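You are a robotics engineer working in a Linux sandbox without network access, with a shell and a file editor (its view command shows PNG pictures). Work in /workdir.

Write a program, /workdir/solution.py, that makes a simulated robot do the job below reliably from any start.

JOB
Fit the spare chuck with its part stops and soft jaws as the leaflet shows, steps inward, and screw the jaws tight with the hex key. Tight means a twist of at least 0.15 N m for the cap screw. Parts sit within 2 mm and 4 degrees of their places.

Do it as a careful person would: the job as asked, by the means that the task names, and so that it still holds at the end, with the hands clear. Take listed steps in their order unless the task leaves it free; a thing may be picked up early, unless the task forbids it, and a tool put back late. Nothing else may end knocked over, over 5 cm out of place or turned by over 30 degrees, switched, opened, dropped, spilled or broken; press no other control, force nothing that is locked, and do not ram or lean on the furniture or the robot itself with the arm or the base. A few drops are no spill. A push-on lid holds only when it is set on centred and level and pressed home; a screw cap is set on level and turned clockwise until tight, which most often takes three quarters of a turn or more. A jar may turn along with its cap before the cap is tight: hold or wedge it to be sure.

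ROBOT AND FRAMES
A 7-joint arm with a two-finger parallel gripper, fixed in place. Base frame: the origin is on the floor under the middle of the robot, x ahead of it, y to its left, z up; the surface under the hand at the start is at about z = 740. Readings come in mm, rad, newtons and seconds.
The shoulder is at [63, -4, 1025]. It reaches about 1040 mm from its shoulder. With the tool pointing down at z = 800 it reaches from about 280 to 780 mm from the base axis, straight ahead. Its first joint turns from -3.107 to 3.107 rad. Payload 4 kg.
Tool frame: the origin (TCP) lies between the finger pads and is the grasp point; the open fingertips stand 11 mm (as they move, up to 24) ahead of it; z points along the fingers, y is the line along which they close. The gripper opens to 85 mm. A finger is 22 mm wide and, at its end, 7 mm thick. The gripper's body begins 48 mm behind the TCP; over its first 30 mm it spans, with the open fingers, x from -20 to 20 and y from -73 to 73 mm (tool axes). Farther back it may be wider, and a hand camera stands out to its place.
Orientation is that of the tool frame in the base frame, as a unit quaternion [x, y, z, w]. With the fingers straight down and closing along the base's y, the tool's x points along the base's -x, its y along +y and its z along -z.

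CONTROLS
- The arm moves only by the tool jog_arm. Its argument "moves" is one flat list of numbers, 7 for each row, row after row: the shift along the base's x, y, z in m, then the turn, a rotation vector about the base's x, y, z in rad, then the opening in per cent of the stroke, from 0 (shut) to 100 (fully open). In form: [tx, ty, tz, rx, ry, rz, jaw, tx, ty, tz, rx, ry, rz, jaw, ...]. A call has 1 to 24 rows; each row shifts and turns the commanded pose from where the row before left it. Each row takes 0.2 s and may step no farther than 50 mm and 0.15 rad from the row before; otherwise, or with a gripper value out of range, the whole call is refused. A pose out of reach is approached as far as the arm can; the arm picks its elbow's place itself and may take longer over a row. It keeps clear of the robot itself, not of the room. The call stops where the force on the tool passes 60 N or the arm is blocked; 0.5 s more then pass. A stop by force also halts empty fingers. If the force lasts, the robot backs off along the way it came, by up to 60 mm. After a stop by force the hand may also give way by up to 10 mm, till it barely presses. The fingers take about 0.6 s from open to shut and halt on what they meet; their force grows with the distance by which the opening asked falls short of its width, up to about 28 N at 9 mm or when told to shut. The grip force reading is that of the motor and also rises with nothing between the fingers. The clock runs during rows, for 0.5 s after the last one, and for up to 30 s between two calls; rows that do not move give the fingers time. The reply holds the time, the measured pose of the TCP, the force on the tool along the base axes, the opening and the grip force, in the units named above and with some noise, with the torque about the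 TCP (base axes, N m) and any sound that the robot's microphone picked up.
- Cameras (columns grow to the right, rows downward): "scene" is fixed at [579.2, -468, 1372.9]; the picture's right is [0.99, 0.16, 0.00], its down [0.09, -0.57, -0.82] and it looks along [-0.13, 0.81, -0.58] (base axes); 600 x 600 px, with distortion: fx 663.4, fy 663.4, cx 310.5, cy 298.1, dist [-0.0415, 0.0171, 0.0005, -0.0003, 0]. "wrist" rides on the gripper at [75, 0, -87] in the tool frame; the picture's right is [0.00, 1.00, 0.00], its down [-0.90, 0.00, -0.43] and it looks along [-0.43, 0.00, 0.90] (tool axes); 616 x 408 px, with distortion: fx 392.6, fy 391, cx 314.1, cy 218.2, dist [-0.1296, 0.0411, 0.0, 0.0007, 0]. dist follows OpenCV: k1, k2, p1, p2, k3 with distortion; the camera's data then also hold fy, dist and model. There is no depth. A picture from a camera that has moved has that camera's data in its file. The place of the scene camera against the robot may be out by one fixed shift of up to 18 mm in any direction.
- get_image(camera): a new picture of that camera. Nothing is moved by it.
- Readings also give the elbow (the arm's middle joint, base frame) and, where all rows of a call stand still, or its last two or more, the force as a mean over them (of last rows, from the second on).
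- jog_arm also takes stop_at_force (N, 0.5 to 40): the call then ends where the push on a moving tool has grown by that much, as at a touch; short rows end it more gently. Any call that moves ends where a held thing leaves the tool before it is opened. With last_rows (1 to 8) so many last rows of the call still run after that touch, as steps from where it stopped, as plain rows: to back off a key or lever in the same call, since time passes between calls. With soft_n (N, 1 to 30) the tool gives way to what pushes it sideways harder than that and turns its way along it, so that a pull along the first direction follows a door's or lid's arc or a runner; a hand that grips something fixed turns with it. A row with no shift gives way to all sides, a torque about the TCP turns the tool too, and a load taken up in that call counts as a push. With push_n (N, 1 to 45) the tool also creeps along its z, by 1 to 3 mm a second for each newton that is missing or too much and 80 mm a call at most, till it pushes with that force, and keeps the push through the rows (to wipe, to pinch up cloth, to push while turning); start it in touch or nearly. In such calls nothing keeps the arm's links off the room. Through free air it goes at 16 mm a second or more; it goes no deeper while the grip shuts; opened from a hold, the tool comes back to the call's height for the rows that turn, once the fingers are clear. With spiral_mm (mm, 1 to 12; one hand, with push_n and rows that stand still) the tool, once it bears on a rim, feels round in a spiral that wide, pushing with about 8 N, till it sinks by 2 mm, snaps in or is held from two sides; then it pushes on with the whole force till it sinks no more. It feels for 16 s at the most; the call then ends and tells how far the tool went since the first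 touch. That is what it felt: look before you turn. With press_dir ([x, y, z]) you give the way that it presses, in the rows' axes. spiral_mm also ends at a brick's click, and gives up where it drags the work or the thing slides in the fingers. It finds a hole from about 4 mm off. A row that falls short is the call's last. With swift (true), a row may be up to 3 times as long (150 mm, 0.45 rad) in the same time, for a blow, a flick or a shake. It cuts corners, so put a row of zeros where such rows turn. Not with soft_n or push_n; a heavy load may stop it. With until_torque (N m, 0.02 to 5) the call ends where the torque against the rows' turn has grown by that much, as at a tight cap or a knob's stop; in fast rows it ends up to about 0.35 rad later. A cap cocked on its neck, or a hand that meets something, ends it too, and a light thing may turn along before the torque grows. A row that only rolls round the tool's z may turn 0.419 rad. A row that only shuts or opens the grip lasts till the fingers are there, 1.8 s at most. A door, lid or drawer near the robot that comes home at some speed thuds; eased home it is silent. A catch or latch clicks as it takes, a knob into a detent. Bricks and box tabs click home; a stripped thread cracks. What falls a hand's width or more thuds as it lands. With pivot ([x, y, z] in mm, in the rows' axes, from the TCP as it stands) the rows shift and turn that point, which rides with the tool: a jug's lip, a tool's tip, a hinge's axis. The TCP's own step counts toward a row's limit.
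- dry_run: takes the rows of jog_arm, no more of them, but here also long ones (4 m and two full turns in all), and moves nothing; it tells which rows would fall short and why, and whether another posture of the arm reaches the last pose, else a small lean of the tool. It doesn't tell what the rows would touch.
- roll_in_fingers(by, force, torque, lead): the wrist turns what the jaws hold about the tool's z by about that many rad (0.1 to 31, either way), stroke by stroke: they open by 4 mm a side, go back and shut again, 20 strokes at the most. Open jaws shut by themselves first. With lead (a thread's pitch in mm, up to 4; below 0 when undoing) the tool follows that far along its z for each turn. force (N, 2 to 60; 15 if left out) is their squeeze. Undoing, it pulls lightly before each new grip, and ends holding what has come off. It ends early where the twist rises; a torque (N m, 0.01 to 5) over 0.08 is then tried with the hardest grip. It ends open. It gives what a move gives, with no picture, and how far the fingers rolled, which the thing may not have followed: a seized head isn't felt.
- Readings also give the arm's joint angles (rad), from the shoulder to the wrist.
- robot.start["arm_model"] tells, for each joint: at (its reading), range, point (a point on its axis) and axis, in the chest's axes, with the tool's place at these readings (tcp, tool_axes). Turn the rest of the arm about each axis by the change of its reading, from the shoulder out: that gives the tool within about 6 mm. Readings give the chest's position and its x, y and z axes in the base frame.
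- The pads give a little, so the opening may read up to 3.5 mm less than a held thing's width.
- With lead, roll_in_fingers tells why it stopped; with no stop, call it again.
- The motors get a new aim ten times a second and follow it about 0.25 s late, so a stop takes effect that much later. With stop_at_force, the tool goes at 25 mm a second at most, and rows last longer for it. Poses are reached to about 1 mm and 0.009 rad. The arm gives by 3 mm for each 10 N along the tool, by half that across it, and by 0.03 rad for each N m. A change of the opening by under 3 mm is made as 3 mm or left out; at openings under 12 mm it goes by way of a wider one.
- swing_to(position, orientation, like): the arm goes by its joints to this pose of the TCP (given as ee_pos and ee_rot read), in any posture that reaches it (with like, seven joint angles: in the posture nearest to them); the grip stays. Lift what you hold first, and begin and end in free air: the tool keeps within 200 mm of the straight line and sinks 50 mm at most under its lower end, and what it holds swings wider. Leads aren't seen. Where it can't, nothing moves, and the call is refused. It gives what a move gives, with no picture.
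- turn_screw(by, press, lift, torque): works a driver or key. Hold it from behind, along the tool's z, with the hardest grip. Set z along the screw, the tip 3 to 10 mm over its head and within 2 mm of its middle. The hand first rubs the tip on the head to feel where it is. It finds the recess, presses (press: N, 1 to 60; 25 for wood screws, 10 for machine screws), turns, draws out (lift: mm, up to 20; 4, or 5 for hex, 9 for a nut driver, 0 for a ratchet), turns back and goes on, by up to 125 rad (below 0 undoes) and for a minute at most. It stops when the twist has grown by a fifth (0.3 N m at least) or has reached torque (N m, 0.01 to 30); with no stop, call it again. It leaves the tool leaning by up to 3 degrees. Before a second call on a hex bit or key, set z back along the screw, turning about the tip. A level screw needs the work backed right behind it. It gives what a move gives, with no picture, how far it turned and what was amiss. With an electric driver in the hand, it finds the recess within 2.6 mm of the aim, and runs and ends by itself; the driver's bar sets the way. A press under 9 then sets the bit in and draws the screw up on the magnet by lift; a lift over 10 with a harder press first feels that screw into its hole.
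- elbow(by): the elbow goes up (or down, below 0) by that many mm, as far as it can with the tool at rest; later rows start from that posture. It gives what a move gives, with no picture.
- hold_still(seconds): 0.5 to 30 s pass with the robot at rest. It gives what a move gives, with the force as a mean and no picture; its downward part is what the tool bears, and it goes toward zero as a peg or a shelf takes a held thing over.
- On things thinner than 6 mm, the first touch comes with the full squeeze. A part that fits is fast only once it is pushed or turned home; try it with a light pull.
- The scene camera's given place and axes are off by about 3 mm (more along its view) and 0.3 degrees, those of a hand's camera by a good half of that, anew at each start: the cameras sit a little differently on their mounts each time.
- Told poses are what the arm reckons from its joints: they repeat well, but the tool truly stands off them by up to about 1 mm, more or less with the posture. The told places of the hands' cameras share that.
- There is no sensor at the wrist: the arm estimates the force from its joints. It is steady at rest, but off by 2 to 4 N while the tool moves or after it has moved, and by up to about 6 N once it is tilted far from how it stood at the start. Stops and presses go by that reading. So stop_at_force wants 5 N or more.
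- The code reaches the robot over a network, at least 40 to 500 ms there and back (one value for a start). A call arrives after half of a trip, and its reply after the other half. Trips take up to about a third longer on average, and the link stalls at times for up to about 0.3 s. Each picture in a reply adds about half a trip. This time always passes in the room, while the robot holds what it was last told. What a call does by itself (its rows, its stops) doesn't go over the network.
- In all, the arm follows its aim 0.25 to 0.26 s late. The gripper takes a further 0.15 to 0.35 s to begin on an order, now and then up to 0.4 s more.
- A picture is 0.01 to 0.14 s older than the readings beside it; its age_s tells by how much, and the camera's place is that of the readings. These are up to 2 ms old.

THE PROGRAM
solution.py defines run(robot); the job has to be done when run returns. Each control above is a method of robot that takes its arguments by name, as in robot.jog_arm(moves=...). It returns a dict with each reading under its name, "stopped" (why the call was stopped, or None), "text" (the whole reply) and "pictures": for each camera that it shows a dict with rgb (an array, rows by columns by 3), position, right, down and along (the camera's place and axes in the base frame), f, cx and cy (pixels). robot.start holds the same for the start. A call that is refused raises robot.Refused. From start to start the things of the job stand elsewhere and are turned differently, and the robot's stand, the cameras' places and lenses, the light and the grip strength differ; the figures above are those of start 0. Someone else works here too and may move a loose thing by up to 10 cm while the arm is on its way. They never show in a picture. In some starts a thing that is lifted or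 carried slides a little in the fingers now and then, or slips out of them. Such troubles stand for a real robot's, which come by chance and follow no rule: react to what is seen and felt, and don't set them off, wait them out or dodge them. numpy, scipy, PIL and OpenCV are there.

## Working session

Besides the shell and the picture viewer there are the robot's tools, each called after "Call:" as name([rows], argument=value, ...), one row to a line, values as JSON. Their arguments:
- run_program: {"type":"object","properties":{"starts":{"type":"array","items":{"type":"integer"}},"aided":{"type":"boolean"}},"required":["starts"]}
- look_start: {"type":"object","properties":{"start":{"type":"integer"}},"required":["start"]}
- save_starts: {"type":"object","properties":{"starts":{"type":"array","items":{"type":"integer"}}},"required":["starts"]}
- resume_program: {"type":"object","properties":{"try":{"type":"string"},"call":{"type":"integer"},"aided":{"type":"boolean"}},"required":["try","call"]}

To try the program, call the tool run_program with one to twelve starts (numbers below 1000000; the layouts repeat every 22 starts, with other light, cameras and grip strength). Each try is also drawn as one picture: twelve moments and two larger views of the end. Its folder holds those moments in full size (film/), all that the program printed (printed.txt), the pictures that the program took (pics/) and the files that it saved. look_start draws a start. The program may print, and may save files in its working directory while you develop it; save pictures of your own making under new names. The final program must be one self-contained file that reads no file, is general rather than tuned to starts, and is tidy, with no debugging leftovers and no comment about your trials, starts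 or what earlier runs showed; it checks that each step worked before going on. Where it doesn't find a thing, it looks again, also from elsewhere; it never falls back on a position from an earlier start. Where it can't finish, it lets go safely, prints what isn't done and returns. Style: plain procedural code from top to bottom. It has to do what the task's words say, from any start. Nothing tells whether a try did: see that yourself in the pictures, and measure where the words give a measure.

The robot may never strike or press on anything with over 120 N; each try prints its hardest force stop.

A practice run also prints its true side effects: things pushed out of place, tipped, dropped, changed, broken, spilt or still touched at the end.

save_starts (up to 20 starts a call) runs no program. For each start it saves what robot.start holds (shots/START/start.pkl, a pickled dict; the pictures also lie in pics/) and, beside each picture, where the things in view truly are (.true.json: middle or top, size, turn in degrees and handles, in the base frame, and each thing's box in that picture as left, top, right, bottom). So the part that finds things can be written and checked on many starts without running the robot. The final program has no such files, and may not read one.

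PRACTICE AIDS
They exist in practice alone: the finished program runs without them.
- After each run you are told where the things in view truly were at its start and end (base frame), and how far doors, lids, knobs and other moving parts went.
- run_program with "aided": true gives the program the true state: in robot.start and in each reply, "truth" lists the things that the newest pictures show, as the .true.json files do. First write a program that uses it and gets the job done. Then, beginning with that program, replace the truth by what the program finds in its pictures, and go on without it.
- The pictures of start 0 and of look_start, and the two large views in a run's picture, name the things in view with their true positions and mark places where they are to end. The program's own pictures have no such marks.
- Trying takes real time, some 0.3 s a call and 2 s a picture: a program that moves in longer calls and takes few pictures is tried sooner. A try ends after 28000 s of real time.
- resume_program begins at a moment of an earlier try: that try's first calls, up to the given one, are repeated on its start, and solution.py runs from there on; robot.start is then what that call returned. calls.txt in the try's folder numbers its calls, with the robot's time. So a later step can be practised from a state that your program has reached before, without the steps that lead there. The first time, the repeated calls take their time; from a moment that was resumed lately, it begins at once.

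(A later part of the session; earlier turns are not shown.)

```bash
cd /workdir && tail -n 22 dev/p2_vision.py; head -n 50 dev/p3_find.py; cat dev/p4_arm.py dev/p5_survey.py
```

```text
            return np.concatenate([edge_misses(m, apply(motion, m['points']), m['pic']['told'] @ offset) for m in faces]
                                  + [edge_misses(m, m['points'], MOUNT @ offset) for m in fingers])

        chuck, trim = poses(adjust(misses, [20, 20, 10, 0.1] + [1.5] * 3 + [0.002] * 3, max(reach / 4, 0.6), start))
    for pic in pics:
        pic['pose'] = pic['told'] @ trim
    return chuck, trim


def chuck_agreement(pic, chuck):
    mark = chuck_marks(pic, chuck, solids([]), 3)
    return ((mark['rise'] > 0.05) & (np.abs(mark['offset']) < 1.2)).sum() / max(len(mark['rise']), 100)


def square_to_plate(chuck, pics):
    """The chuck's pose turned by thirds so that its y runs through the lugs of its black plate."""
    spots = [(x, y, -49) for x in (-76, 76) for y in (-76, 76)] + [(x, y, -52) for x in (-8, 8) for y in (-102, 102)]

    def blackness(T):
        return sum(sample(pic['black'], project(pic, apply(T, spots))).sum() for pic in pics)

    return max((chuck @ third for third in THIRDS), key=blackness)


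# ---------------------------------------------------------------- finding the things on the table

LYING = {'stop': rot_y(np.pi / 2), 'screw': rot_y(np.radians(85.0)), 'key': rot_y(np.radians(86.5)) @ rot_z(np.pi / 2)}
ON_SIDE = rot([np.pi / 2, 0, 0])
# How each kind may rest: its turn, and the heights above the table of what it may rest on.
RESTS = {
    'key block': [(np.eye(3), [0])], 'stop block': [(np.eye(3), [0])], 'screw block': [(np.eye(3), [0])],
    'key': [(np.eye(3), [6])],
    'jaw': [(np.eye(3), [0, 12])],
    'stop': [(np.eye(3), [0, 9, 12]), (LYING['stop'], [0, 12])],
    'screw': [(np.eye(3), [0, 6, 12]), (LYING['screw'], [0, 12])],
}
BLOCKS = ['key block', 'stop block', 'screw block']
COUNTS = {'key block': 1, 'stop block': 1, 'screw block': 1, 'key': 1, 'jaw': 3, 'stop': 3, 'screw': 3}


def resting(kind, turn, spot):
    """A thing turned so, with its middle over the spot and its lowest point at the spot's height."""
    points = all_corners(kind) @ turn.T
    centre = (points.min(0) + points.max(0)) / 2
    return {'kind': kind, 'T': frame(spot - [centre[0], centre[1], points[:, 2].min()], turn)}


def area_round(points, margin, cell):
    low, high = np.min(points, 0)[:2] - margin, np.max(points, 0)[:2] + margin
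    return (low[0], low[1], cell) + tuple(int(n) + 1 for n in (high - low) / cell)


def edge_field(layers, floor):
    """Edge directions as doubled angles (complex), with a length near 1 on any clear edge."""
    slopes = [cv2.Scharr(a, -1, 1, 0) / 32 + 1j * cv2.Scharr(a, -1, 0, 1) / 32 for a in layers]
    return sum(g * g for g in slopes) / (sum(np.abs(g) ** 2 for g in slopes) + floor ** 2)


def plan_maps(pics, area, z, filling, known):
    """Edges and filling of the level plane at height z as the pictures show them on average."""
    field, filled, count = 0, 0, 0
    for pic in pics:
        clear = pic['open'].copy()
        for thing in known:
            for part in SHAPES[thing['kind']]:
                points = apply(thing['T'], corners(part))
                if points[:, 2].max() > z + 2 and thing['kind'] != 'leaflet':
                    paint_hull(clear, project(pic, np.maximum(points, [-np.inf, -np.inf, z])), 0)
        uv = plan_grid(pic, area, z)
        seen = (sample(clear, uv) > 0.99).astype(np.float32)
        field = field + seen * edge_field([sample(pic['shade'], uv), 1.3 * sample(pic['warm'], uv)], 0.05)
        filled, count = filled + seen * sample(pic[filling], uv), count + seen


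# ---------------------------------------------------------------- the arm's reach and room

SHOULDER = np.array([60.0, 0.0, 1025.0])
UPPER_ARM, FOREARM, HAND = 420.9, 314.4, 309.5
MAST = np.array([-56.0, 165.0])
REACH, FULL_OPENING = 729.0, 85.0


def tool_at(q):
    upper = rot_z(q[0]) @ rot_y(q[1])
    fore = upper @ rot_z(-q[2]) @ rot_y(q[3])
    hand = fore @ rot_z(-q[4]) @ rot_y(q[5]) @ rot_z(np.pi - q[6])
    return frame(SHOULDER + upper @ [0, -11.8, UPPER_ARM] + fore @ [0, 12.8, FOREARM] + HAND * hand[:, 2], hand)


def span(T):
    """How far the wrist is from the shoulder."""
    return np.linalg.norm(backed(T, HAND)[:3, 3] - SHOULDER)


def outward(point):
    return bearing(point - SHOULDER)


def posture(T, near=None):
    """The easiest elbow-up joint angles for this tool pose, as (cost, angles); the cost is inf out of reach."""
    wrist, length = backed(T, HAND)[:3, 3] - SHOULDER, span(T)
    best = (np.inf, None)
    if not 270 < length < REACH:
        return best
    q4 = np.arccos((length ** 2 - UPPER_ARM ** 2 - FOREARM ** 2) / (2 * UPPER_ARM * FOREARM))
    along = wrist / length
    above = unit(UP - along * along[2])
    beside = np.array([-along[1], along[0], 0]) / np.hypot(along[0], along[1])
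    lift = np.arcsin(FOREARM * np.sin(q4) / length)
    for swivel in (0, -0.25, 0.25, -0.5, 0.5, -0.8, 0.8):
        cost = abs(swivel) + max(length - 695, 0) / 25 + max(380 - length, 0) / 50
        if cost >= best[0]:
            break
        upper = along * np.cos(lift) + np.sin(lift) * (above * np.cos(swivel) + beside * np.sin(swivel))
        q1, q2 = bearing(upper), np.arccos(upper[2])
        if upper[:2] @ along[:2] < 0:
            q1, q2 = wrap(q1 + np.pi), -q2
        A = rot_z(q1) @ rot_y(q2)
        q3 = -bearing(A.T @ (wrist - UPPER_ARM * upper))
        M = (A @ rot_z(-q3) @ rot_y(q4)).T @ T[:3, :3] @ rot_z(np.pi)
        q5, q6, q7 = -bearing(M[:, 2]), np.arccos(np.clip(M[2, 2], -1, 1)), -np.arctan2(M[2, 1], -M[2, 0])
        if abs(q5) > np.pi / 2:
            q5, q6, q7 = wrap(q5 + np.pi), -q6, wrap(q7 + np.pi)
        q = np.array([q1, q2, q3, q4, q5, q6, q7])
        elbow = UPPER_ARM * upper
        links = SHOULDER + np.vstack([np.linspace(0 * elbow, elbow, 8), np.linspace(elbow, wrist, 8)])
        if abs(q6) > 1.95 or abs(q7) > 2.85 or np.linalg.norm(links[:, :2] - MAST, axis=1).min() < 114:
            continue
        cost += 3 * max(0.35 - abs(q6), 0) + 2 * max(abs(q7) - 2.5, 0) + 0.3 * max(abs(q3) - 0.6, 0)
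        cost += 0 if near is None else 0.7 * np.abs(q - near).max()
        if cost < best[0]:
            best = (cost, q)
    return best


@lru_cache(maxsize=None)
def hand_skin(opening):
    return np.vstack([skin(part, 4 if part[4] < 12 else 6) for part in finger_parts(opening)]
                     + [skin(part, 12) for part in HAND_BODY])


def load_skin(kind, grip):
    return apply(grip, np.vstack([skin(part, 5) for part in SHAPES[kind]]))


def room(job, solid, T, points, boldness=1.0):
    """How far these points of a tool at T are from the solids, or from the table, which counts as boldness lower."""
    points = apply(T, points)
    height = points[:, 2].min() - job['top']
    return min(distance(solid, points).min(), height + boldness if height > 0.3 else 0.0)


def obstacles(job, but=None):
    return solids([thing for thing in job['things'] if thing is not but and thing is not job['held']])


# ---------------------------------------------------------------- moving

def tool_pose(job):
    return frame(job['reading']['ee_pos'], Rotation.from_quat(job['reading']['ee_rot']).as_matrix())


def order(job, control, **arguments):
    """Give the robot one order, keep its reading and make sure that what it held is still in its fingers."""
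    reading = job['reading'] = getattr(job['robot'], control)(**arguments)
    held = job['held']
    if held is not None:
        held['T'] = tool_pose(job) @ held['grip']
        if abs(reading['gripper_width'] - held['width']) > 3.5:
            job.update(held=None, things=[thing for thing in job['things'] if thing is not held])
            raise RuntimeError(f"the {held['kind']} slipped")
    return reading['stopped']


def follow(job, path, **options):
    """Jog through these poses, one a row, and keep track of the pose that the arm aims at. Tells why it stopped."""
    jaw = 100 * job['opening'] / FULL_OPENING
    for first in range(0, len(path), 24):
        poses = [job['aim']] + path[first:first + 24]
        rows = [np.r_[(b[:3, 3] - a[:3, 3]) / 1000, turn_between(a, b), jaw] for a, b in zip(poses, poses[1:])]
        job['aim'] = poses[-1]
        stopped = order(job, 'jog_arm', moves=np.ravel(rows).tolist(), **options)
        if stopped:
            here, passed = tool_pose(job), [T for a, b in zip(poses, poses[1:]) for T in line(a, b, 0.2, 0.005)]
            job['aim'] = min(passed, key=lambda T: apart_in_space(T, here) + 100 * np.linalg.norm(turn_between(T, here)))
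            return stopped
    return None


def line(a, b, step, turn_step=0.1):
    """Poses in even steps from a to b."""
    shift, turn = b[:3, 3] - a[:3, 3], turn_between(a, b)
    count = int(max(np.linalg.norm(shift) / step, np.linalg.norm(turn) / turn_step)) + 1
    return [frame(a[:3, 3] + k / count * shift, rot(k / count * turn) @ a[:3, :3]) for k in range(1, count + 1)]


def jog(job, goal, step=20.0):
    """Move the tool in a straight line through free air."""
    for _ in range(2):
        stopped = follow(job, line(job['aim'], goal, step) + [goal])
        miss = apart_in_space(tool_pose(job), goal)
        if stopped and miss > 8:
            job['aim'] = tool_pose(job)
            raise RuntimeError(f'the arm stopped: {stopped}')
        if miss < 1.8:
            return
        job['aim'] = tool_pose(job)


def feel(job, goal, force=7.0, step=3.0):
    """Move the tool slowly toward the goal until it touches something. Returns how far short it stays."""
    follow(job, line(job['aim'], goal, step) + [goal], stop_at_force=force)
    return apart_in_space(tool_pose(job), goal)


def set_fingers(job, opening):
    if opening != job['opening']:
        job['opening'] = opening
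        follow(job, [job['aim']])


def raised(q, rise):
    """A posture like q with the tool higher, and nearer to the robot where the reach asks for that."""
    T = tool_at(q)
    for pull in range(0, 200, 25):
        higher = posture(shifted(T, rise * UP - pull * heading(outward(T[:3, 3]))), q)[1]
        if higher is not None:
            return higher
    return q


def between(a, b, step):
    return list(np.linspace(a, b, int(np.abs(b - a).max() / step) + 2)[1:])


def route(job, end):
    """Postures that lead from the present one to end with the hand and its load clear of everything."""
    start, held, solid = np.array(job['reading']['joint angles']), job['held'], obstacles(job)
    points = hand_skin(round(job['reading']['gripper_width']))[::2]
    if held is not None:
        points = np.vstack([points, load_skin(held['kind'], held['grip'])])
    needed = min(22, *[room(job, solid, tool_at(q), points) - 2 for q in (start, end)])
    routes = []
    for rise in (0, 40, 90, 160, 240):
        stations = [start, raised(start, rise), raised(end, rise), end] if rise else [start, end]
        path = [q for a, b in zip(stations, stations[1:]) for q in between(a, b, 0.04)]
        routes.append((min(room(job, solid, tool_at(q), points) for q in path), stations))
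        if routes[-1][0] >= needed:
            break
    gap, stations = max(routes, key=lambda r: r[0])
    if gap < min(needed, 5):
        raise RuntimeError('no clear way for the hand')
    return stations


def swings(stations, most_tilt):
    """The route cut into short swings."""
    for a, b in zip(stations, stations[1:]):
        downs = np.array([tool_at(q)[2, :3] for q in np.linspace(a, b, 15)])
        tilt = np.linalg.norm(np.diff(downs, axis=0), axis=1).sum()
        yield from np.linspace(a, b, int(max(tilt / most_tilt, abs(b[0] - a[0]) / 0.8)) + 2)[1:]


def travel(job, goal):
    """Take the hand through free air to a pose that is itself in free air."""
    end = posture(goal)[1]
    if end is None:
        raise RuntimeError('out of reach')
    path = list(swings(route(job, end), 0.33 if job['held'] else 1.2))
    for q in path:
        T = goal if q is path[-1] else tool_at(q)
        before, job['aim'] = job['aim'], T
        try:
            if order(job, 'swing_to', position=T[:3, 3].tolist(), like=q.tolist(),
                     orientation=Rotation.from_matrix(T[:3, :3]).as_quat().tolist()):
                job['aim'] = tool_pose(job)
        except job['robot'].Refused:
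            job['aim'] = before
        if job['aim'] is not T:
            jog(job, T, 30)


# ---------------------------------------------------------------- looking round

CAMERA_LEAN = np.arcsin(0.4311)
TABLE_HEIGHT = 740.0


def look(job):
    """A picture from the hand's camera, taken at rest."""
    order(job, 'hold_still', seconds=0.5)
    shot = job['robot'].get_image(camera='wrist')['pictures']['wrist']
    return develop(shot, job['trim'], job['reading']['gripper_width'])


def look_at(job, target, away, yaw, slant=0.0):
    """A list with a picture of the target, taken as nearly as can be from that far away with its top toward yaw
    and its axis slanted that way from straight down; an empty one if the hand cannot get there."""
    options, solid = [], obstacles(job)
    for more in (0, -0.2, 0.2, -0.45, 0.45, 0.7):
        for turn in yaw + np.array([0, -0.5, 0.5, -1, 1, wrap(outward(target) - yaw)]):
            R = hand_axes(turn, CAMERA_LEAN + slant + more)
            T = frame(target - R @ (away * MOUNT[:3, 2] + MOUNT[:3, 3]), R)
            options.append((posture(T)[0] + 3 * abs(more) + abs(turn - yaw), T))
    for cost, T in sorted(options, key=lambda option: option[0]):
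        if cost < np.inf and room(job, solid, T, hand_skin(FULL_OPENING)) > 30:
            travel(job, T)
            return [look(job)]
    return []


def locate_chuck(job):
    """The chuck's rough pose: suggested by the scene camera or sought all round, and confirmed from above."""
    face = job['top'] + CHUCK_HEIGHT
    scene = develop(job['robot'].start['pictures']['scene'])
    spots = [T[:3, 3] for T in chuck_guesses(scene, face) if 250 < np.linalg.norm((T[:3, 3] - SHOULDER)[:2]) < 800]
    spots += [SHOULDER * FLAT + 540 * heading(a) + face * UP for a in (0, 0.6, 1.2, -0.6, -1.2, 0.3, 0.9, -0.3, -0.9)]
    for spot in spots:
        slant = np.arctan(max(np.linalg.norm((spot - SHOULDER)[:2]) - 480, 0) / 380)
        for pic in look_at(job, spot, 380 / np.cos(slant), outward(spot), slant):
            for guess in chuck_guesses(pic, face)[:2]:
                chuck, _ = calibrate(guess, job['trim'], [pic], (8, 5, 3))
                if chuck_agreement(pic, chuck) > 0.55:
                    pics = [pic] + look_at(job, chuck[:3, 3], 330, outward(chuck[:3, 3]))
                    return square_to_plate(calibrate(chuck, job['trim'], pics, (6, 4, 3))[0], pics)
    raise RuntimeError('the chuck was not found')


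def sweep(job, chuck, depths, sides):
    """Pictures from above a grid of spots that is laid out in the chuck's frame."""
    spots = [apply(chuck, [x, y, -CHUCK_HEIGHT]) for k, x in enumerate(depths) for y in sides[::(-1) ** k]]
    return [pic for spot in spots for pic in look_at(job, spot, 360, bearing(chuck[:3, 0]))]


def survey(job):
    """Find the chuck, calibrate the hand's camera on it, and find the table, the leaflet and all loose things."""
    set_fingers(job, FULL_OPENING)
    chuck = locate_chuck(job)
    pics = sweep(job, chuck, (85, -120), (420, 210, 0, -210, -420))
    job['things'] = find_leaflet(pics, chuck, job['top']) + chuck_things(chuck)
    views = [(260, 0, 0), (200, 1, 0), (220, 2, -CAMERA_LEAN), (220, 0, -CAMERA_LEAN), (220, -2, -CAMERA_LEAN)]
    close = [pic for away, turn, slant in views
             for pic in look_at(job, chuck[:3, 3], away, outward(chuck[:3, 3]) + turn, slant)]
    chuck, job['trim'] = calibrate(chuck, job['trim'], close + pics, (8, 6, 4, 2, 2))
    job['top'] = chuck[2, 3] - CHUCK_HEIGHT
    job['table'] = table_outline(pics, chuck, job['top'])
    job['things'] = chuck_things(chuck) + find_leaflet(pics, chuck, job['top'])
    job['chuck'] = job['things'][0]
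    job['things'] += find_all(job, pics + close[:1], job['things'], job['table'][:, 0], 0)
    depths = [((job['table'][:, 0] - chuck[:2, 3]) @ chuck[:2, 0]).max() - 40, 260]
    depths += [apply(inverse(chuck), middle(thing))[0] + 110 for thing in job['things'] if thing['kind'] in COUNTS]
    job['things'].append({'kind': 'wall', 'T': chuck @ frame([max(depths), 0, -CHUCK_HEIGHT])})
```

```bash
cd /workdir && cat dev/p6_plan.py
```

```text
# ---------------------------------------------------------------- choosing grips

STANDOFF, RISE = 70.0, 45.0
# Where each kind may be gripped: the point between the pads, its width there, a cost, and the headings of the tool's x.
ACROSS, BY_ENDS = [rot_z(0), rot_z(np.pi)], [rot_z(np.pi / 2), rot_z(-np.pi / 2)]
GRIP_POINTS = {
    'stop': [((0, 0, 31), 16, 0, ACROSS[:1]), ((0, 0, 20.5), 41, 4, [LYING['stop'].T @ R for R in BY_ENDS])],
    'screw': [((0, 0, 39), 13, 0, ACROSS[:1]), ((0, 0, 22), 7.4, 3.5, ACROSS[:1]),
              ((0, 0, 21.7), 44, 3, [LYING['screw'].T @ R for R in BY_ENDS])],
    'jaw': [((2, 0, 19), 26, 0, ACROSS), ((0, 0, 14), 56, 1.5, BY_ENDS)],
    'key': [((0, 0, 85.5), 16, 0, ACROSS), ((0, 0, 85.5), 70, 0.8, BY_ENDS)],
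}
SPARE_POINTS = {
    'stop': [((0, 0, 19), 16, 0.5, ACROSS[:1]), ((0, 0, 36), 16, 0.5, ACROSS[:1]), ((0, 0, 5), 10, 1.5, ACROSS[:1])],
    'screw': [((0, 0, z), 7.4, cost, ACROSS[:1]) for z, cost in ((5, 2), (13, 1), (22, 0), (29, 0))],
    'jaw': [((x, 0, z), 26, 1.5, ACROSS) for x, z in ((-18, 11), (18, 9), (18, 21), (0, 9))]
           + [((x, y, 15), 30, 1, [ON_SIDE @ R for R in ACROSS]) for x in (-4, 18) for y in (-4, 4)],
    'key': [((x, 0, 85.5), 16, 1, ACROSS) for x in (-24, 24)] + [((0, 0, z), 6.5, 2.5, ACROSS + BY_ENDS) for z in (40, 60)]
           + [((x, 0, 85.5), 19, 1.5, [ON_SIDE @ R for R in ACROSS]) for x in (-24, 24)],
}
# Where that point may lie on the pads: along the tool's x, behind the fingertips, a cost.
PAD_SPOTS = [(0, 10, 0), (0, 5, 0.5), (7, 4, 0.7), (-7, 4, 0.7), (8.5, 2.5, 2), (-8.5, 2.5, 2)]
# For each block: what its holes take, their places along it, the height of their floors and their depth.
HOLES = {'key block': (['key'], [0], 6, 40), 'stop block': (['stop'], [-45.5, 0, 45.5], 9, 13),
         'screw block': (['screw', 'key'], [-45.5, 0, 45.5], 6, 20)}
SPINS = np.array([frame(0, rot_z(k * np.pi / 12)) for k in range(24)])
TABLE = {'kind': 'table', 'T': np.eye(4)}


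def make_hold(point, width, cost, turn, lean, x, back):
    tool = frame(point, turn @ hand_axes(0, lean)) @ frame([-x, 0, back - finger_tip(width)])
    return {'grip': inverse(tool), 'point': point, 'width': width, 'cost': cost, 'tight': False}


def holds_at(kind, points):
    """All ways to hold a thing of this kind at these points. A hold's grip is the thing's pose in the tool frame."""
    every = [make_hold(point, width, cost + more, turn, lean, x, back) for point, width, cost, turns in points
             for turn in turns for lean in np.radians(np.arange(-165, 181, 15)) for x, back, more in PAD_SPOTS]
    return [hold for hold in every
            if distance(solids([{'kind': kind, 'T': hold['grip']}]), hand_skin(hold['width'] + 2)).min() > 0.5]


@lru_cache(maxsize=None)
def holds(kind):
    return holds_at(kind, GRIP_POINTS[kind])


@lru_cache(maxsize=None)
def tight_holds(kind):
    """The holds for a tight spot: at more points, and with less room and more slant allowed."""
    return [dict(hold, tight=True) for hold in holds(kind) + holds_at(kind, SPARE_POINTS[kind])]


def driving_holds():
    """The holds on the ends of the key's handle, with its shaft along the tool's z and in the camera's view."""
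    return [make_hold((0, 0, 85.5), 70, 0, turn, 0, 0, 26) for turn in BY_ENDS]


def tool_poses(kind, pose, hold):
    """The tool poses with level fingers that have this hold on a thing at that pose, each with a cost for its lean."""
    poses = pose @ SPINS[:24 if kind in ('stop', 'screw') else 1] @ inverse(hold['grip'])
    poses = poses[(np.abs(poses[:, 2, 1]) < (0.65 if hold['tight'] else 0.3)) & (poses[:, 2, 2] < 0.2)]
    return list(zip(3 * (1 + poses[:, 2, 2]) + 5 * np.abs(poses[:, 2, 1]), poses))


def best_stance(job, solid, poses, hold, rise):
    """Of these tool poses, the best to come to along the fingers and to leave upward, or the other way round."""
    width, least, best = hold['width'], 0.5 if hold['tight'] else 1.5, {'cost': np.inf}
    options = []
    for cost, T in poses:
        stations = (shifted(T, rise * UP), backed(T, STANDOFF), T)
        if all(span(station) < REACH for station in stations) and room(job, solid, T, hand_skin(width)[::7], 7.0) > least:
            options.append((cost + max(posture(station)[0] for station in stations), T))
    for cost, T in sorted(options, key=lambda option: option[0]):
        for extra in (14, 8, 5) if hold['tight'] else (14, 8):
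            if cost + 7 / extra - 0.5 >= best['cost']:
                break
            checks = [(T, width), (T, width + extra), (backed(T, 20), width + extra), (backed(T, 45), width + extra),
                      (backed(T, STANDOFF), width + extra), (shifted(T, 15 * UP), width), (shifted(T, rise * UP), width)]
            gap = np.inf
            for pose, opening in checks:
                gap = min(gap, room(job, solid, pose, hand_skin(opening), 7.0)) if gap > least else gap
            total = cost + 7 / extra - 0.5 + max(8 - gap, 0) ** 2 / 20
            if gap > least and total < best['cost']:
                best = {'cost': total, 'T': T, 'opening': min(width + extra, FULL_OPENING)}
    return best


def make_seat(anchor, pose, depth, release=None):
    """A place for a thing: it is let go at the pose release, after sinking that deep, and then rests at the pose."""
    undo = inverse(anchor['T'])
    return {'anchor': anchor, 'rest': undo @ pose, 'release': undo @ (pose if release is None else release), 'depth': depth}


def seat_pose(seat, which='rest'):
    return seat['anchor']['T'] @ seat[which]


def plan_move(job, solid, part, seat, choices, memo):
    """The best of these holds for taking the part to the seat, with the stances at both ends.
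    Without a seat the part is only taken; a part in the hand keeps its hold."""
    ends = [] if part is job['held'] else [(part['T'], part['seat']['depth'] if part.get('seat') else 0)]
    ends += [] if seat is None else [(seat_pose(seat, 'release'), seat['depth'])]
    options = []
    for hold in [dict(part, cost=0, tight=True)] if part is job['held'] else choices:
        poses = [tool_poses(part['kind'], pose, hold) for pose, _ in ends]
        if all(poses):
            options.append((hold['cost'] + sum(min(cost for cost, _ in some) for some in poses), hold, poses))
    best = {'cost': np.inf}
    for least, hold, poses in sorted(options, key=lambda option: option[0]):
        if least >= best['cost']:
            break
        cost, stances = hold['cost'], []
        for (pose, depth), some in zip(ends, poses):
            name, rise = (pose.tobytes(), hold['grip'].tobytes()), max(RISE, depth + 22)
            if cost < best['cost']:
                if name not in memo:
                    memo[name] = dict(best_stance(job, solid, some, hold, rise), rise=rise)
                cost, stances = cost + memo[name]['cost'], stances + [memo[name]]
        if cost < best['cost']:
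            best = {'cost': cost, 'part': part, 'seat': seat, 'hold': hold, 'take': stances[0], 'put': stances[-1]}
    return best


def free_spots(job, solid, near, count):
    """Bare spots of the table within easy reach, as near as may be to that point."""
    disc = np.array([r * heading(a) for r in (0, 30, 60) for a in np.arange(12) * np.pi / 6]) + 8 * UP
    spots = [SHOULDER * FLAT + r * heading(a) + job['top'] * UP for r in range(380, 640, 30) for a in np.arange(-2, 2, 0.05)]
    spots = [(np.linalg.norm(p - near) / 20 + abs(np.linalg.norm((p - SHOULDER)[:2]) - 480) / 15 - distance(solid, p + disc).min(), p)
             for p in spots if on_table(job, p, 70)]
    chosen = []
    for _, p in sorted(spots, key=lambda spot: spot[0]):
        if len(chosen) < count and distance(solid, p + disc).min() > 0 and all(np.linalg.norm(p - q) > 100 for q in chosen):
            chosen.append(p)
    return chosen


def holes(job, kind):
    """The holes in the blocks that take this kind: the block, the middle of the hole's floor, and its depth."""
    for block in job['things']:
        kinds, places, floor, depth = HOLES.get(block['kind'], ([], [], 0, 0))
        if kind in kinds:
            yield from ((block, apply(block['T'], [x, 0, floor]), depth) for x in places)


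def hole_seats(block, hole, depth, kind):
    """The ways to stand a thing in a block's hole. The key is loose in a screw's, so it is leant toward the robot."""
    pivot, tilt = frame(hole + depth / 2 * UP), np.cross(heading(outward(hole)), UP)
    angles = (0.12, 0.05) if kind == 'key' and block['kind'] != 'key block' else (0, 0)
    rest, release = (pivot @ frame(0, rot(angle * tilt)) @ frame(-depth / 2 * UP) for angle in angles)
    return [make_seat(block, rest @ spin, depth, release @ spin) for spin in SPINS[::2 if kind == 'key' else 24]]


def table_seats(job, solid, part, turns):
    return [make_seat(TABLE, resting(part['kind'], spin[:3, :3] @ turn, spot)['T'], 0)
            for spot in free_spots(job, solid, part['T'][:3, 3], 2) for turn in turns for spin in SPINS[::2]]


def stopovers(job, solid, part):
    """Seats where a part can wait for a new grip: empty holes in the blocks, or bare table."""
    kind, seats = part['kind'], []
    for block, hole, depth in holes(job, kind):
        if distance(solid, (hole + (depth + 10) * UP)[None])[0] > 8 and np.linalg.norm(hole - part['T'][:3, 3]) > 20:
            seats += hole_seats(block, hole, depth, kind)
    turns = {'jaw': [np.eye(3)] + [ON_SIDE] * int(part['T'][2, 2] < -0.5), 'screw': [LYING['screw']]}
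    return seats + (table_seats(job, solid, part, turns[kind]) if kind in turns else [])


def plan_stopover(job, solid, part, seat, choices):
    """The best move to a stopover from which the part can go on to the seat in one of these holds."""
    best, memo = {'cost': np.inf}, {}
    for stopover in stopovers(job, solid, part):
        move = plan_move(job, solid, part, stopover, holds(part['kind']), memo)
        if move['cost'] < best['cost']:
            waiting = {'kind': part['kind'], 'T': seat_pose(stopover), 'seat': stopover}
            move['cost'] += min(plan_move(job, solid, waiting, seat, choices, memo)['cost'], 30 - 10 * waiting['T'][2, 2])
            best = min(best, move, key=lambda m: m['cost'])
    return best


def plan_next(job, parts, seats, choices):
    """The next move toward having one of the parts on each of the seats."""
    memo, solid = {}, [obstacles(job, part) for part in parts]
    moves = [[plan_move(job, others, part, seat, choices, memo) for seat in seats] for part, others in zip(parts, solid)]
    costs = np.minimum([[move['cost'] for move in row] for row in moves], 12)
    pairs = sorted(zip(*linear_sum_assignment(costs)), key=lambda pair: costs[pair])
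    i, k = pairs[0]
    if costs[i, k] < 6:
        return moves[i][k]
    detour = plan_stopover(job, solid[i], parts[i], seats[k], choices)
    move = moves[i][k] if moves[i][k]['cost'] < detour['cost'] + 2 else detour
    if move['cost'] == np.inf:
        raise RuntimeError(f"no way to grip the {parts[i]['kind']}")
    return move
```

```bash
cd /workdir && cat dev/p7_handle.py
```

```text
# ---------------------------------------------------------------- measuring from close by

def of_kind(job, kind):
    return [thing for thing in job['things'] if thing['kind'] == kind]


def judged(thing, pics, solid):
    return dict(thing, **dict(zip(('score', 'views'), agreement(thing, pics, solid))))


def absent(seen):
    return seen['views'] > 0.3 and seen['score'] < 0.35


def refit_anchor(job, anchor, pics):
    """The chuck or a block as these pictures show it, which takes out the arm's own error in that posture."""
    if anchor['kind'] == 'table':
        return dict(anchor, score=0, views=0)
    solid = solids([thing for thing in job['things'] if thing is not anchor and thing['kind'] != 'master jaw'])
    spread = [1, 1, 0.5, 0, 0, 0.002] if anchor['kind'] == 'chuck' else [2, 2, 0.3, 0, 0, 0.02]
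    seen = judged(fit(anchor, pics, solid, spread, (6, 4, 3)), pics, solid)
    log('  anchor', anchor['kind'], seen['T'][:3, 3] - anchor['T'][:3, 3], round(seen['score'], 2), round(seen['views'], 2))
    return seen if seen['score'] > 0.4 and seen['views'] > 0.15 else dict(seen, T=anchor['T'])


def refit(job, thing, pics):
    """The thing as these pictures show it near its known pose, with a score and the number of views."""
    solid, seat = obstacles(job, thing), thing.get('seat')
    if seat and seat['anchor']['kind'] in BLOCKS:
        motion = refit_anchor(job, seat['anchor'], pics)['T'] @ inverse(seat['anchor']['T'])
        thing, tilt = dict(thing, T=motion @ thing['T']), 1.5 / seat['depth']
        pivot = frame(apply(thing['T'], seat['depth'] / 2 * UP))
        return judged(fit(thing, pics, solid, [0.4, 0.4, 0, tilt, tilt, 0.1], (12, 8, 5, 3), pivot), pics, solid)
    if seat and seat['anchor']['kind'] == 'chuck':
        return judged(fit(thing, pics, solid, [1.5, 1.5, 1.5, 0.02, 0.02, 0.03], (6, 4, 3)), pics, solid)
    return judged(fit(thing, pics, solid, [3, 3, 0, 0, 0, 0.1], (8, 5, 3)), pics, solid)


def check_grip(job, pics):
    """Measure how the held thing lies between the fingers, as it may have slid down or swung there."""
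    held, tool, solid = job['held'], tool_pose(job), obstacles(job)
    pads = frame(apply(held['T'], held['point']), hand_axes(bearing(tool[:3, 1]) + np.pi / 2))
    tries = []
    for slide, swing in [(0, 0), (3, 0), (6, 0), (10, 0), (0, 0.1), (0, -0.1), (4, 0.1), (4, -0.1), (2, 0.25), (2, -0.25)]:
        start = dict(held, T=pads @ frame([0, 0, slide], rot_y(swing)) @ inverse(pads) @ held['T'])
        seen = fit(start, pics, solid, [0.6, 0.3, 2, 0.005, 0.02, 0], (6, 4, 3), pads)
        tries.append((agreement(seen, pics, solid)[0] - 0.1 * (slide > 0) - 0.15 * (swing != 0), seen['T']))
        if tries[-1][0] > 0.7:
            break
    score, T = max(tries, key=lambda option: option[0])
    log('  grip', len(tries), (inverse(pads) @ T @ inverse(held['T']) @ pads)[:3, 3], np.degrees(turn_between(inverse(pads) @ held['T'], inverse(pads) @ T))[1].round(1), 'tip', T[:3, 3] - held['T'][:3, 3], np.round(agreement(held, pics, solid), 2), round(score, 2))
    note('grip', job, pics)
    if score > 0.3:
        held.update(T=T, grip=inverse(tool) @ T)
    log('   ', tell(held))


# ---------------------------------------------------------------- picking and placing

def take(job, move):
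    """Look at the part on the way in, grip it and lift it."""
    part, hold, stance = move['part'], move['hold'], move['take']
    goal = stance['T']
    set_fingers(job, stance['opening'])
    travel(job, backed(goal, STANDOFF))
    for away in (18, 0):
        pics = [look(job)]
        seen = refit(job, part, pics)
        log('  seen', seen['T'][:3, 3] - part['T'][:3, 3], round(seen['views'], 2), tell(seen))
        note('take', job, pics, part=part)
        if absent(seen):
            raise RuntimeError(f"the {part['kind']} is not where it was")
        if seen['views'] > 0.2:
            goal, part['T'] = seen['T'] @ inverse(part['T']) @ goal, seen['T']
        if feel(job, backed(goal, away), step=5 if away else 3) > 3:
            raise RuntimeError('the fingers met something')
    set_fingers(job, 0.0)
    width = job['reading']['gripper_width']
    if not -3.5 < width - hold['width'] < 2:
        raise RuntimeError(f"the {part['kind']} was not caught")
    missed = inverse(tool_pose(job)) @ goal
    grip = frame(missed[:3, 3] * [1, 0, 1], rot_y(rot_vector(missed[:3, :3])[1])) @ hold['grip']
    part.update(grip=grip, point=hold['point'], width=width, seat=None)
    job['held'] = part
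    jog(job, shifted(job['aim'], stance['rise'] * UP), 8)


def sink(job, release, depth):
    """Lower what is held to the pose release, trying round about if it meets a rim. Tells whether it got there."""
    held, slack = job['held'], min(depth / 2, 5) if depth else 5
    for k, aside in enumerate([0] + [0.9 * heading(a) for a in (0, 2.1, 4.2)] + [1.7 * heading(a) for a in range(1, 7)]):
        goal = shifted(release, aside) @ inverse(held['grip'])
        jog(job, shifted(goal, (depth + 5) * UP), 5)
        feel(job, shifted(goal, -1.5 * UP), force=8.0, step=2.5)
        log('  sunk', k, held['T'][:3, 3] - release[:3, 3])
        if held['T'][2, 3] - release[2, 3] > slack and k == 0:
            check_grip(job, [look(job)])
        if held['T'][2, 3] - release[2, 3] < slack:
            return True
        jog(job, shifted(job['aim'], 4 * UP), 5)
    return False


def let_go(job, opening):
    job['held'] = None
    set_fingers(job, opening)
    jog(job, backed(job['aim'], 20), 5)
    jog(job, backed(job['aim'], STANDOFF - 20))


def put(job, move):
    """Carry the held part over its seat, aim it by a picture, set it in, let go and see that it stays."""
    part, seat, stance = move['part'], move['seat'], move['put']
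    place = inverse(seat['anchor']['T']) @ stance['T'] @ move['hold']['grip']
    travel(job, shifted(stance['T'], stance['rise'] * UP))
    for _ in range(2):
        pics = [look(job)]
        check_grip(job, pics)
        anchor = refit_anchor(job, seat['anchor'], pics)
        if anchor['kind'] in BLOCKS and absent(anchor):
            raise RuntimeError(f"the {anchor['kind']} is not where it was")
        release = anchor['T'] @ place
        jog(job, shifted(release, (seat['depth'] + 16) * UP) @ inverse(part['grip']))
        if sink(job, release, seat['depth']):
            break
        jog(job, shifted(release, stance['rise'] * UP) @ inverse(part['grip']), 10)
    else:
        raise RuntimeError(f"the {part['kind']} does not go in")
    let_go(job, stance['opening'])
    part.update(T=seat_pose(seat), seat=seat)
    pics = [look(job)]
    seen = refit(job, part, pics)
    log('  placed', seen['T'][:3, 3] - part['T'][:3, 3], round(seen['views'], 2), tell(seen))
    note('placed', job, pics, part=part)
    if absent(seen):
        raise RuntimeError(f"the {part['kind']} did not stay in its place")


def carry_out(job, move):
    log('MOVE', desc(move))
    milestone(job)
    if job['held'] is None:
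        take(job, move)
    if move['seat'] is not None:
        put(job, move)


# ---------------------------------------------------------------- keeping track, and troubles

def lodge(job, thing):
    """Note whether a thing sits properly on one of the chuck's seats or stands in a block's hole."""
    kind, thing['seat'] = thing['kind'], None
    for seat in job['seats'].get(kind, []):
        there = dict(thing, T=seat_pose(seat))
        shift, turn = np.abs(middle(thing) - middle(there)), np.abs(turn_between(thing['T'], there['T']))
        if max(shift[:2]) < 2 and shift[2] < (1.5 if kind == 'jaw' else 4) and max(turn[:3 if kind == 'jaw' else 2]) < 0.07:
            thing.update(there, seat=seat)
    for block, hole, depth in holes(job, kind):
        if np.linalg.norm(thing['T'][:3, 3] - hole) < 5 and thing['T'][2, 2] > 0.95:
            thing['seat'] = make_seat(block, thing['T'], depth)


def empty_seats(job, kind):
    return [seat for seat in job['seats'][kind] if not any(part.get('seat') is seat for part in of_kind(job, kind))]


def missing(job):
    return [kind for kind, count in COUNTS.items() if len(of_kind(job, kind)) < count]


def restock(job, pics, points, margin):
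    """Bring the list of things up to date with these pictures."""
    note('restock', job, pics, points=points, margin=margin)
    for thing in [thing for thing in job['things'] if thing['kind'] in COUNTS]:
        seen = refit(job, thing, pics)
        if seen['views'] > 0.5 and seen['score'] < 0.45:
            log('  gone', tell(seen))
            job['things'] = [other for other in job['things'] if other is not thing]
        elif seen['views'] > 0.9:
            if thing.get('seat') and thing['seat']['anchor'] is job['chuck']: log('  seated', middle(seen) - middle(thing), np.degrees(turn_between(thing['T'], seen['T'])), round(seen['views'], 1), tell(seen))
            thing['T'] = seen['T']
            lodge(job, thing)
    for kind in job['seats']:
        for seat in empty_seats(job, kind):
            seen = refit(job, {'kind': kind, 'T': seat_pose(seat), 'seat': seat}, pics)
            if kind in missing(job) and seen['views'] > 0.5 and seen['score'] > 0.55 and clash(seen, obstacles(job)) < 20:
                lodge(job, seen)
                log('  found on seat', tell(seen))
                job['things'].append(seen)
    for thing in find_all(job, pics, job['things'], points, margin):
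        job['things'].append(thing)
        lodge(job, thing)
        log('  found', tell(thing))


def look_round(job, spot, away, margin):
    """Look at a spot from three sides and take stock of the things there."""
    set_fingers(job, FULL_OPENING)
    views = [(-1.8, -0.35), (0, 0), (1.8, -0.35)]
    pics = [pic for turn, slant in views for pic in look_at(job, spot, away, outward(spot) + turn, slant)]
    restock(job, pics, [spot], margin)
    return pics


def back_off(job):
    """Take the hand out from among the things, along its fingers or upward."""
    here = job['aim'] = tool_pose(job)
    solid, points = obstacles(job), hand_skin(round(job['reading']['gripper_width']))
    ways = [60 * UP] if job['held'] else [-60 * here[:3, 2], 60 * UP]
    way = max(ways, key=lambda way: room(job, solid, shifted(here, way / 3), points) - 50 * (span(shifted(here, way)) > REACH))
    feel(job, shifted(here, way), force=25, step=5)
    job['aim'] = tool_pose(job)


def put_down(job):
    """Set down what the hand holds: in a hole or as it rests best, or else on the table just as it is held."""
    held, solid = job['held'], obstacles(job)
    for seats in (stopovers(job, solid, held), table_seats(job, solid, held, [held['T'][:3, :3]])):
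        moves = [plan_move(job, solid, held, seat, [], {}) for seat in seats]
        move = min(moves, key=lambda m: m['cost'], default={'cost': np.inf})
        if move['cost'] < np.inf and job['held']:
            try:
                carry_out(job, move)
            except RuntimeError:
                if not job['held']:
                    return
                back_off(job)


def free_hand(job):
    """Get the hand empty and clear of the things."""
    if job['held']:
        back_off(job)
        put_down(job)
    job['held'] = None
    set_fingers(job, min(max(job['opening'], job['reading']['gripper_width'] + 8), FULL_OPENING))
    back_off(job)


def recover(job):
    """After a trouble: look afresh at the things round that place, and at the whole table if one is missing."""
    spot = apply(tool_pose(job), [0, 0, 50]) * FLAT + (job['top'] + 20) * UP
    milestone(job)
    free_hand(job)
    pics = look_round(job, spot, 330, 220)
    if missing(job):
        pics += sweep(job, job['chuck']['T'], (85, -120), (420, 210, 0, -210, -420))
        restock(job, pics, job['table'][:, 0], 0)


def persist(job, step, *arguments):
    """Do a step, and after a trouble look again and start it anew."""
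    for attempt in range(7):
        try:
            if attempt:
                recover(job)
            return step(job, *arguments)
        except (RuntimeError, job['robot'].Refused) as trouble:
            print(f'trouble: {trouble}')
    raise RuntimeError('too many troubles')
```

```bash
cd /workdir && cat dev/p8_screw.py dev/p9_job.py dev/z_debug.py; cat tmp/lib.py; cat lg.sh
```

```text
# ---------------------------------------------------------------- tightening

PITCH, RUN, HEAD = 1.25, 7.0, 43.0
HALF_STROKE, SLACK, TIGHT = 2.6, 0.05, 0.6


def key_pose(job, axes, yaw, height, aside=0.0):
    """The tool pose that has the key's tip that high in the frame axes, turned by yaw about their z."""
    return axes @ frame(height * UP + aside, rot_z(yaw)) @ inverse(job['held']['grip'])


def key_state(job, axes, tool):
    """The yaw and the height of the key in the frame axes with the tool at that pose."""
    key = inverse(axes) @ tool @ job['held']['grip']
    return bearing(key[:3, 0]), key[2, 3]


def screw_axes(job, head):
    """A frame on a screw's head to turn the key in. At yaw 0 the wrist is in the middle of its range,
    and z leans toward the robot as far as the reach asks for."""
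    level = rot_z(outward(head) - bearing(job['held']['grip'][:3, 0]))
    for lean in np.arange(0, 0.09, 0.005):
        axes = frame(head, rot(lean * np.cross(heading(outward(head)), UP)) @ level)
        if max(span(key_pose(job, axes, yaw, 0)) for yaw in range(7)) < REACH - 6:
            break
    return axes


def enter_socket(job, axes, yaw):
    """Lower the key onto the head, a little farther round each time, until it drops into the socket."""
    height = 2.0
    for k in range(8):
        jog(job, key_pose(job, axes, yaw - 0.13 * k, height + 2.5), 10)
        if feel(job, key_pose(job, axes, yaw - 0.13 * k, -11), step=2.5) < 1.2:
            raise RuntimeError('the key met no screw')
        height = key_state(job, axes, tool_pose(job))[1]
        log('  peck', k, round(height, 1))
        if height < -3 or k == 7:
            return
        jog(job, shifted(job['aim'], 3 * UP))


def pull_tight(job, axes):
    """Turn on in small steps until the screw bears the twist, then ease off. Tells whether it bore it."""
    yaw, height = key_state(job, axes, job['aim'])
    twists = []
    for turn in [-SLACK] + list(np.arange(1, 15) * 0.05):
        follow(job, [key_pose(job, axes, yaw - turn, height)] * 2)
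        twists.append(job['reading']['torque'][2])
        if twists[-1] - twists[0] > TIGHT + 0.1:
            break
    follow(job, [key_pose(job, axes, yaw - turn + SLACK * 1.4, height)] * 2)
    log('  twists', twists, job['reading']['torque'][2])
    return twists[-1] - job['reading']['torque'][2] > TIGHT - 0.15


def tighten(job, seat):
    """Run a screw down stroke by stroke and pull it tight. Before each stroke the key is aimed by a picture."""
    key, head = job['held'], frame(HEAD * UP)
    axes, yaw = screw_axes(job, (seat_pose(seat) @ head)[:3, 3]), HALF_STROKE
    travel(job, key_pose(job, axes, yaw, 20))
    for count in range(20):
        pics = [look(job)]
        check_grip(job, pics)
        if key['grip'][2, 2] > -0.99 or apply(key['grip'], key['point'])[2] > finger_tip(key['width']) - 10:
            raise RuntimeError('the key has shifted in the fingers')
        axes = screw_axes(job, (refit_anchor(job, job['chuck'], pics)['T'] @ seat['rest'] @ head)[:3, 3])
        log('  axes', axes[:3, 3], axes[:3, 2], 'grip', key['grip'][:3, 3], key['grip'][:3, 2])
        enter_socket(job, axes, yaw)
        yaw, height = key_state(job, axes, job['aim'])
        wobble = 0.6 * (count % 4) * (seat['sunk'] >= RUN and height > -3)
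        stroke = [key_pose(job, axes, y, height, wobble * heading(1.2 * y + count))
                  for y in np.linspace(yaw, -HALF_STROKE, 38)[1:]]
        stopped = follow(job, stroke, push_n=10, until_torque=0.4)
        tr(job, 'stroke')
        log('  off', apply(inverse(axes), key['T'][:3, 3]), stopped)
        if np.linalg.norm(apply(inverse(axes), key['T'][:3, 3])[:2]) > 4:
            raise RuntimeError('the key ran off the screw')
        seat['tight'] = bool(stopped) and pull_tight(job, axes)
        end, height = key_state(job, axes, job['aim'])
        advance = RUN - seat['sunk'] if seat['tight'] else min((yaw - end) * PITCH / (2 * np.pi), RUN - seat['sunk'])
        seat.update(sunk=seat['sunk'] + advance, rest=shifted(seat['rest'], -advance * UP))
        end += 0 if stopped else SLACK
        follow(job, [key_pose(job, axes, end, height)] + line(key_pose(job, axes, end, height), key_pose(job, axes, end, 20), 4))
        if seat['tight']:
            return jog(job, key_pose(job, axes, end, 22))
        yaw = HALF_STROKE + 0.1 - (HALF_STROKE + 0.1 - end) % (np.pi / 3)
        follow(job, [job['aim'] @ frame(0, rot_z((end - yaw) * k / 13)) for k in range(1, 14)])
        jog(job, key_pose(job, axes, yaw, 20))
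    raise RuntimeError('the screw does not come tight')


# ---------------------------------------------------------------- the job

# Each kind's seat on the chuck: its radius and height, the depth of the fit, and how far the part slides in by itself.
SEATS = {'stop': (-35.06, -13, 13, 0), 'jaw': (52.2, 6, 3.5, 0), 'screw': (52.05, 3, 20, 14)}


def take_stock(job):
    """Lay out the seats on the chuck, and see that all parts, the key and the blocks are known."""
    chuck = job['chuck']
    job['seats'] = {kind: [make_seat(chuck, chuck['T'] @ third @ frame([radius, 0, z]), depth,
                                     chuck['T'] @ third @ frame([radius, 0, z + slide])) for third in THIRDS]
                    for kind, (radius, z, depth, slide) in SEATS.items()}
    for seat in job['seats']['screw']:
        seat.update(sunk=0.0, tight=False)
    for thing in job['things']:
        lodge(job, thing)
        log(tell(thing), bool(thing['seat']))
    job['key yaw'] = next((bearing(key['T'][:3, 0]) for key in of_kind(job, 'key')), None)


def fit_parts(job, kind):
    """Put a part of this kind on each of its seats on the chuck, and check the seats from three sides."""
    for _ in range(15):
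        if not empty_seats(job, kind):
            look_round(job, apply(job['chuck']['T'], 20 * UP), 230, 120)
            if not empty_seats(job, kind):
                return
        loose = [part for part in of_kind(job, kind) if not part['seat'] or part['seat']['anchor'] is not job['chuck']]
        if not loose:
            raise RuntimeError(f'a {kind} is missing')
        carry_out(job, plan_next(job, loose, empty_seats(job, kind), holds(kind)))
    raise RuntimeError(f'the {kind}s are not all in place')


def the_key(job):
    if not of_kind(job, 'key') or not of_kind(job, 'key block'):
        raise RuntimeError('the key or its block is missing')
    return of_kind(job, 'key')[0]


def tighten_screws(job):
    """Get the key into the fingers, by way of a stopover if its block is far away, and tighten each screw."""
    if empty_seats(job, 'screw'):
        fit_parts(job, 'screw')
    for _ in range(4):
        if job['held'] is None:
            carry_out(job, plan_next(job, [the_key(job)], [None], driving_holds()))
    if job['held'] is None:
        raise RuntimeError('no straight grip on the key')
    for seat in job['seats']['screw']:
        if not seat['tight']:
            milestone(job)
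            tighten(job, seat)


def return_key(job):
    """Stand the key in its block, turned as it was found."""
    for _ in range(4):
        key, block = the_key(job), of_kind(job, 'key block')[0]
        _, _, floor, depth = HOLES['key block']
        home = make_seat(block, frame(apply(block['T'], floor * UP), rot_z(job['key yaw'])), depth)
        move = plan_next(job, [key], [home], holds('key'))
        carry_out(job, move)
        if move['seat'] is home:
            return
    raise RuntimeError('the key is not back in its block')


def run(robot):
    robot = wrap_robot(robot)
    job = {'robot': robot, 'reading': robot.start, 'opening': FULL_OPENING, 'trim': np.eye(4), 'top': TABLE_HEIGHT,
           'things': [], 'held': None}
    job['aim'] = tool_pose(job)
    try:
        survey(job)
        take_stock(job)
        for kind in SEATS:
            persist(job, fit_parts, kind)
        persist(job, tighten_screws)
        persist(job, return_key)
        look_round(job, apply(job['chuck']['T'], 20 * UP), 260, 120)
        print('done', job['reading']['t'], 'cpu', time.process_time())
    except Exception:
        print(traceback.format_exc())


# ================================================================ development harness (not in the final program)
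import builtins, pickle, time, types, traceback
np.set_printoptions(suppress=True, linewidth=250, precision=2)
REC = {'n': 0, 'pic': 0, 'truth': {}}
def log(*a): builtins.print(*a, file=open('log.txt', 'a'))
def print(*a): builtins.print(*a); log('PRINT', *a)
def wrap_robot(robot):
    def make(name):
        def call(**k):
            REC['n'] += 1
            short = {a: (f'{len(v)//7} rows' if a == 'moves' else np.round(v, 2).tolist() if isinstance(v, list) else v) for a, v in k.items() if a not in ('orientation', 'like')}
            try: r = getattr(robot, name)(**k)
            except robot.Refused as e:
                log(f"#{REC['n']} {name} {short} like {np.round(k.get('like', []), 2)} REFUSED {e}"); pickle.dump((name, k, str(e)), open('record.pkl', 'ab')); raise
            pickle.dump((name, k, r), open('record.pkl', 'ab'))
            if name == 'get_image':
                REC['truth'] = r.get('truth') or []; log(f"#{REC['n']} picture {REC['pic']}"); REC['pic'] += 1
            elif name != 'hold_still' or k['seconds'] > 0.5:
                extra = {a: r[a] for a in ('stopped', 'heard', 'turned', 'the tool went since the first touch', 'mean force') if r.get(a) is not None and (a != 'mean force' or 'stop_at_force' in k or 'push_n' in k or name == 'hold_still')}
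                log(f"#{REC['n']} t{r['t']} {name} {short} -> {r['ee_pos']} w{r['gripper_width']} F{r['force']} T{r['torque']} q{np.round(r['joint angles'], 2).tolist()}", extra or '')
            return r
        return call
    pickle.dump(('start', {}, robot.start), open('record.pkl', 'wb'))
    return types.SimpleNamespace(start=robot.start, Refused=robot.Refused, **{n: make(n) for n in ('jog_arm', 'swing_to', 'get_image', 'hold_still', 'turn_screw', 'dry_run', 'elbow', 'roll_in_fingers')})
TRUE_NAME = {'stop': 'part stop', 'screw': 'cap screw', 'jaw': 'soft jaw', 'key': 'hex key'}
def tell(t):
    m = middle(t); T = t['T']
    c = [u for u in REC['truth'] if u['name'] == TRUE_NAME.get(t['kind'], t['kind']) and np.linalg.norm(m - u['centre']) < 25]
    tr = min(c, key=lambda u: np.linalg.norm(m - u['centre'])) if c else None
    return f"{t['kind']} mid {m} yaw {np.degrees(bearing(T[:3, 0])):.1f} tilt {np.degrees(np.arccos(np.clip(T[2, 2], -1, 1))):.1f} score {t.get('score', 0):.2f}" + (f" TRUE {tr['centre']} yaw {tr['yaw']} tilt {tr['tilt']} z {tr['foot_top_z']}" if tr else '')
def desc(m):
    g=m['hold']['grip']; o=f"{m['part']['kind']:5s} r{np.linalg.norm((m['part']['T'][:3,3]-SHOULDER)[:2]):.0f} cost {m['cost']:.1f} w{m['hold']['width']} hc{m['hold']['cost']}"
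    for e in ('take','put'):
        T=m[e]['T']; o+=f" | {e} c{m[e]['cost']:.1f} lean {np.degrees(np.arccos(-T[2,2])):.0f} open {m[e]['opening']} span {span(T):.0f}"
    return o+' -> '+(m['seat']['anchor']['kind'] if m['seat'] else 'hand')
def milestone(job):
    log('MILESTONE', REC['n']); pickle.dump({k: v for k, v in job.items() if k not in ('robot', 'reading')}, open(f"job_{REC['n']}.pkl", 'wb'))
def note(what, job, pics, **more):
    state = {k: v for k, v in job.items() if k != 'robot'}
    state['reading'] = {k: v for k, v in job['reading'].items() if k not in ('pictures', 'text')}
    pickle.dump((what, REC['pic'] - len(pics), len(pics), state, more), open('notes.pkl', 'ab'))
def restore(robot, f):
    job = pickle.load(open(f, 'rb')); job.update(robot=robot, reading=robot.start); job.setdefault('aim', tool_pose(job)); REC['n'] = int(f.split('_')[-1][:-4]); return job

def tr(job, what=''):
    pics = [look(job)]
    s = [u for u in REC['truth'] if u['name'] == 'hex key' or (u['name'] in ('cap screw',) and np.linalg.norm(np.array(u['centre'][:2]) - job['aim'][:2, 3]) < 25)]
    if s: log('   TRUE', what, [(u['centre'], u['yaw'], u['tilt'], u['foot_top_z']) for u in s], 'diff', (s[0]['yaw'] - s[-1]['yaw']) % 60, 'tip', job['held']['T'][:3, 3] if job['held'] else '')
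    note(what, job, pics)
    return pics
import pickle, glob, time, sys, os
for _f in sorted(glob.glob('/workdir/dev/p[0-9]_*.py')): exec(compile(open(_f).read(),_f,'exec'))
np.set_printoptions(suppress=True,linewidth=200,precision=2)
def loadpic(f,trim=np.eye(4),opening=None):
    r=pickle.load(open(f,'rb')); shot=r['pictures']['wrist']
    p=develop(shot,trim,opening if opening is not None else r['arm']['gripper_width']); p['rgb']=shot['rgb']; p['truth']=r.get('truth'); return p
def draw(pic,things,sc=2,col=(0,255,0),marks=None,im=None):
    if im is None: im=cv2.resize(pic['rgb'][:,:,::-1],None,fx=sc,fy=sc,interpolation=cv2.INTER_CUBIC)
    for t in things:
        for part in SHAPES[t['kind']]:
            uv=(project(pic,apply(t['T'],corners(part)))+0.5)*sc-0.5
            cv2.polylines(im,[cv2.convexHull(np.round(uv*16).astype(np.int32))],True,col,1,cv2.LINE_AA,4)
    for m in marks or []:
        for uv in m['uv']: cv2.circle(im,tuple(np.round(((uv+0.5)*sc-0.5)*16).astype(int)),20,(0,255,255),-1,cv2.LINE_AA,4)
    return im
def crop(pic,im,p,sc,r):
    uv=(project(pic,np.array(p,float))+0.5)*sc
    return cv2.getRectSubPix(im,(int(2*r*sc),int(2*r*sc)),(float(uv[0]),float(uv[1])))
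def grid(ims,cols,f='tmp/a.png'):
    ims=list(ims)
    while len(ims)%cols: ims.append(np.zeros_like(ims[0]))
    cv2.imwrite(f,np.vstack([np.hstack(ims[i:i+cols]) for i in range(0,len(ims),cols)]))
def records(d):
    out=[]
    with open(d+'/record.pkl','rb') as f:
        while True:
            try: out.append(pickle.load(f))
            except EOFError: break
    return out
NAME={'part stop':'stop','cap screw':'screw','soft jaw':'jaw','hex key':'key'}
def sdir(s): return glob.glob(f'/workdir/runs/01[56]_start{s}')[0]
def notes(d,kinds=None):
    "yields (what, pics, job, more)"
    shots=[]
    with open(d+'/record.pkl','rb') as f:
        while True:
            try: n,k,r=pickle.load(f)
            except EOFError: break
            if n=='get_image': shots.append((r['pictures']['wrist'],r.get('truth'),w))
            elif not isinstance(r,str): w=r['gripper_width']
    with open(d+'/notes.pkl','rb') as f:
        while True:
            try: what,first,count,job,more=pickle.load(f)
            except EOFError: break
            if kinds and what not in kinds: continue
            pics=[]
            for shot,truth,w in shots[first:first+count]:
                p=develop(shot,job['trim'],w); p['rgb']=shot['rgb']; p['truth']=truth; pics.append(p)
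            yield what,pics,job,more
def log(*a): pass
def note(*a,**k): pass
def tell(t): return ''
def label(im,s): cv2.putText(im,s,(4,18),0,0.55,(0,255,255),1,cv2.LINE_AA); return im
def bright(p): p['rgb']=(255*(p['rgb']/255)**0.6).astype(np.uint8); return p
#!/bin/sh
# lg.sh RUNDIR PATTERN
grep -E "$2" $1/log.txt | sed -e 's/stopped in row/ROW/; s/the force on the tool changed.*/force/; s/jog_arm .*rows.//; s/; the commanded.*//' | cut -c1-${3:-200}
```

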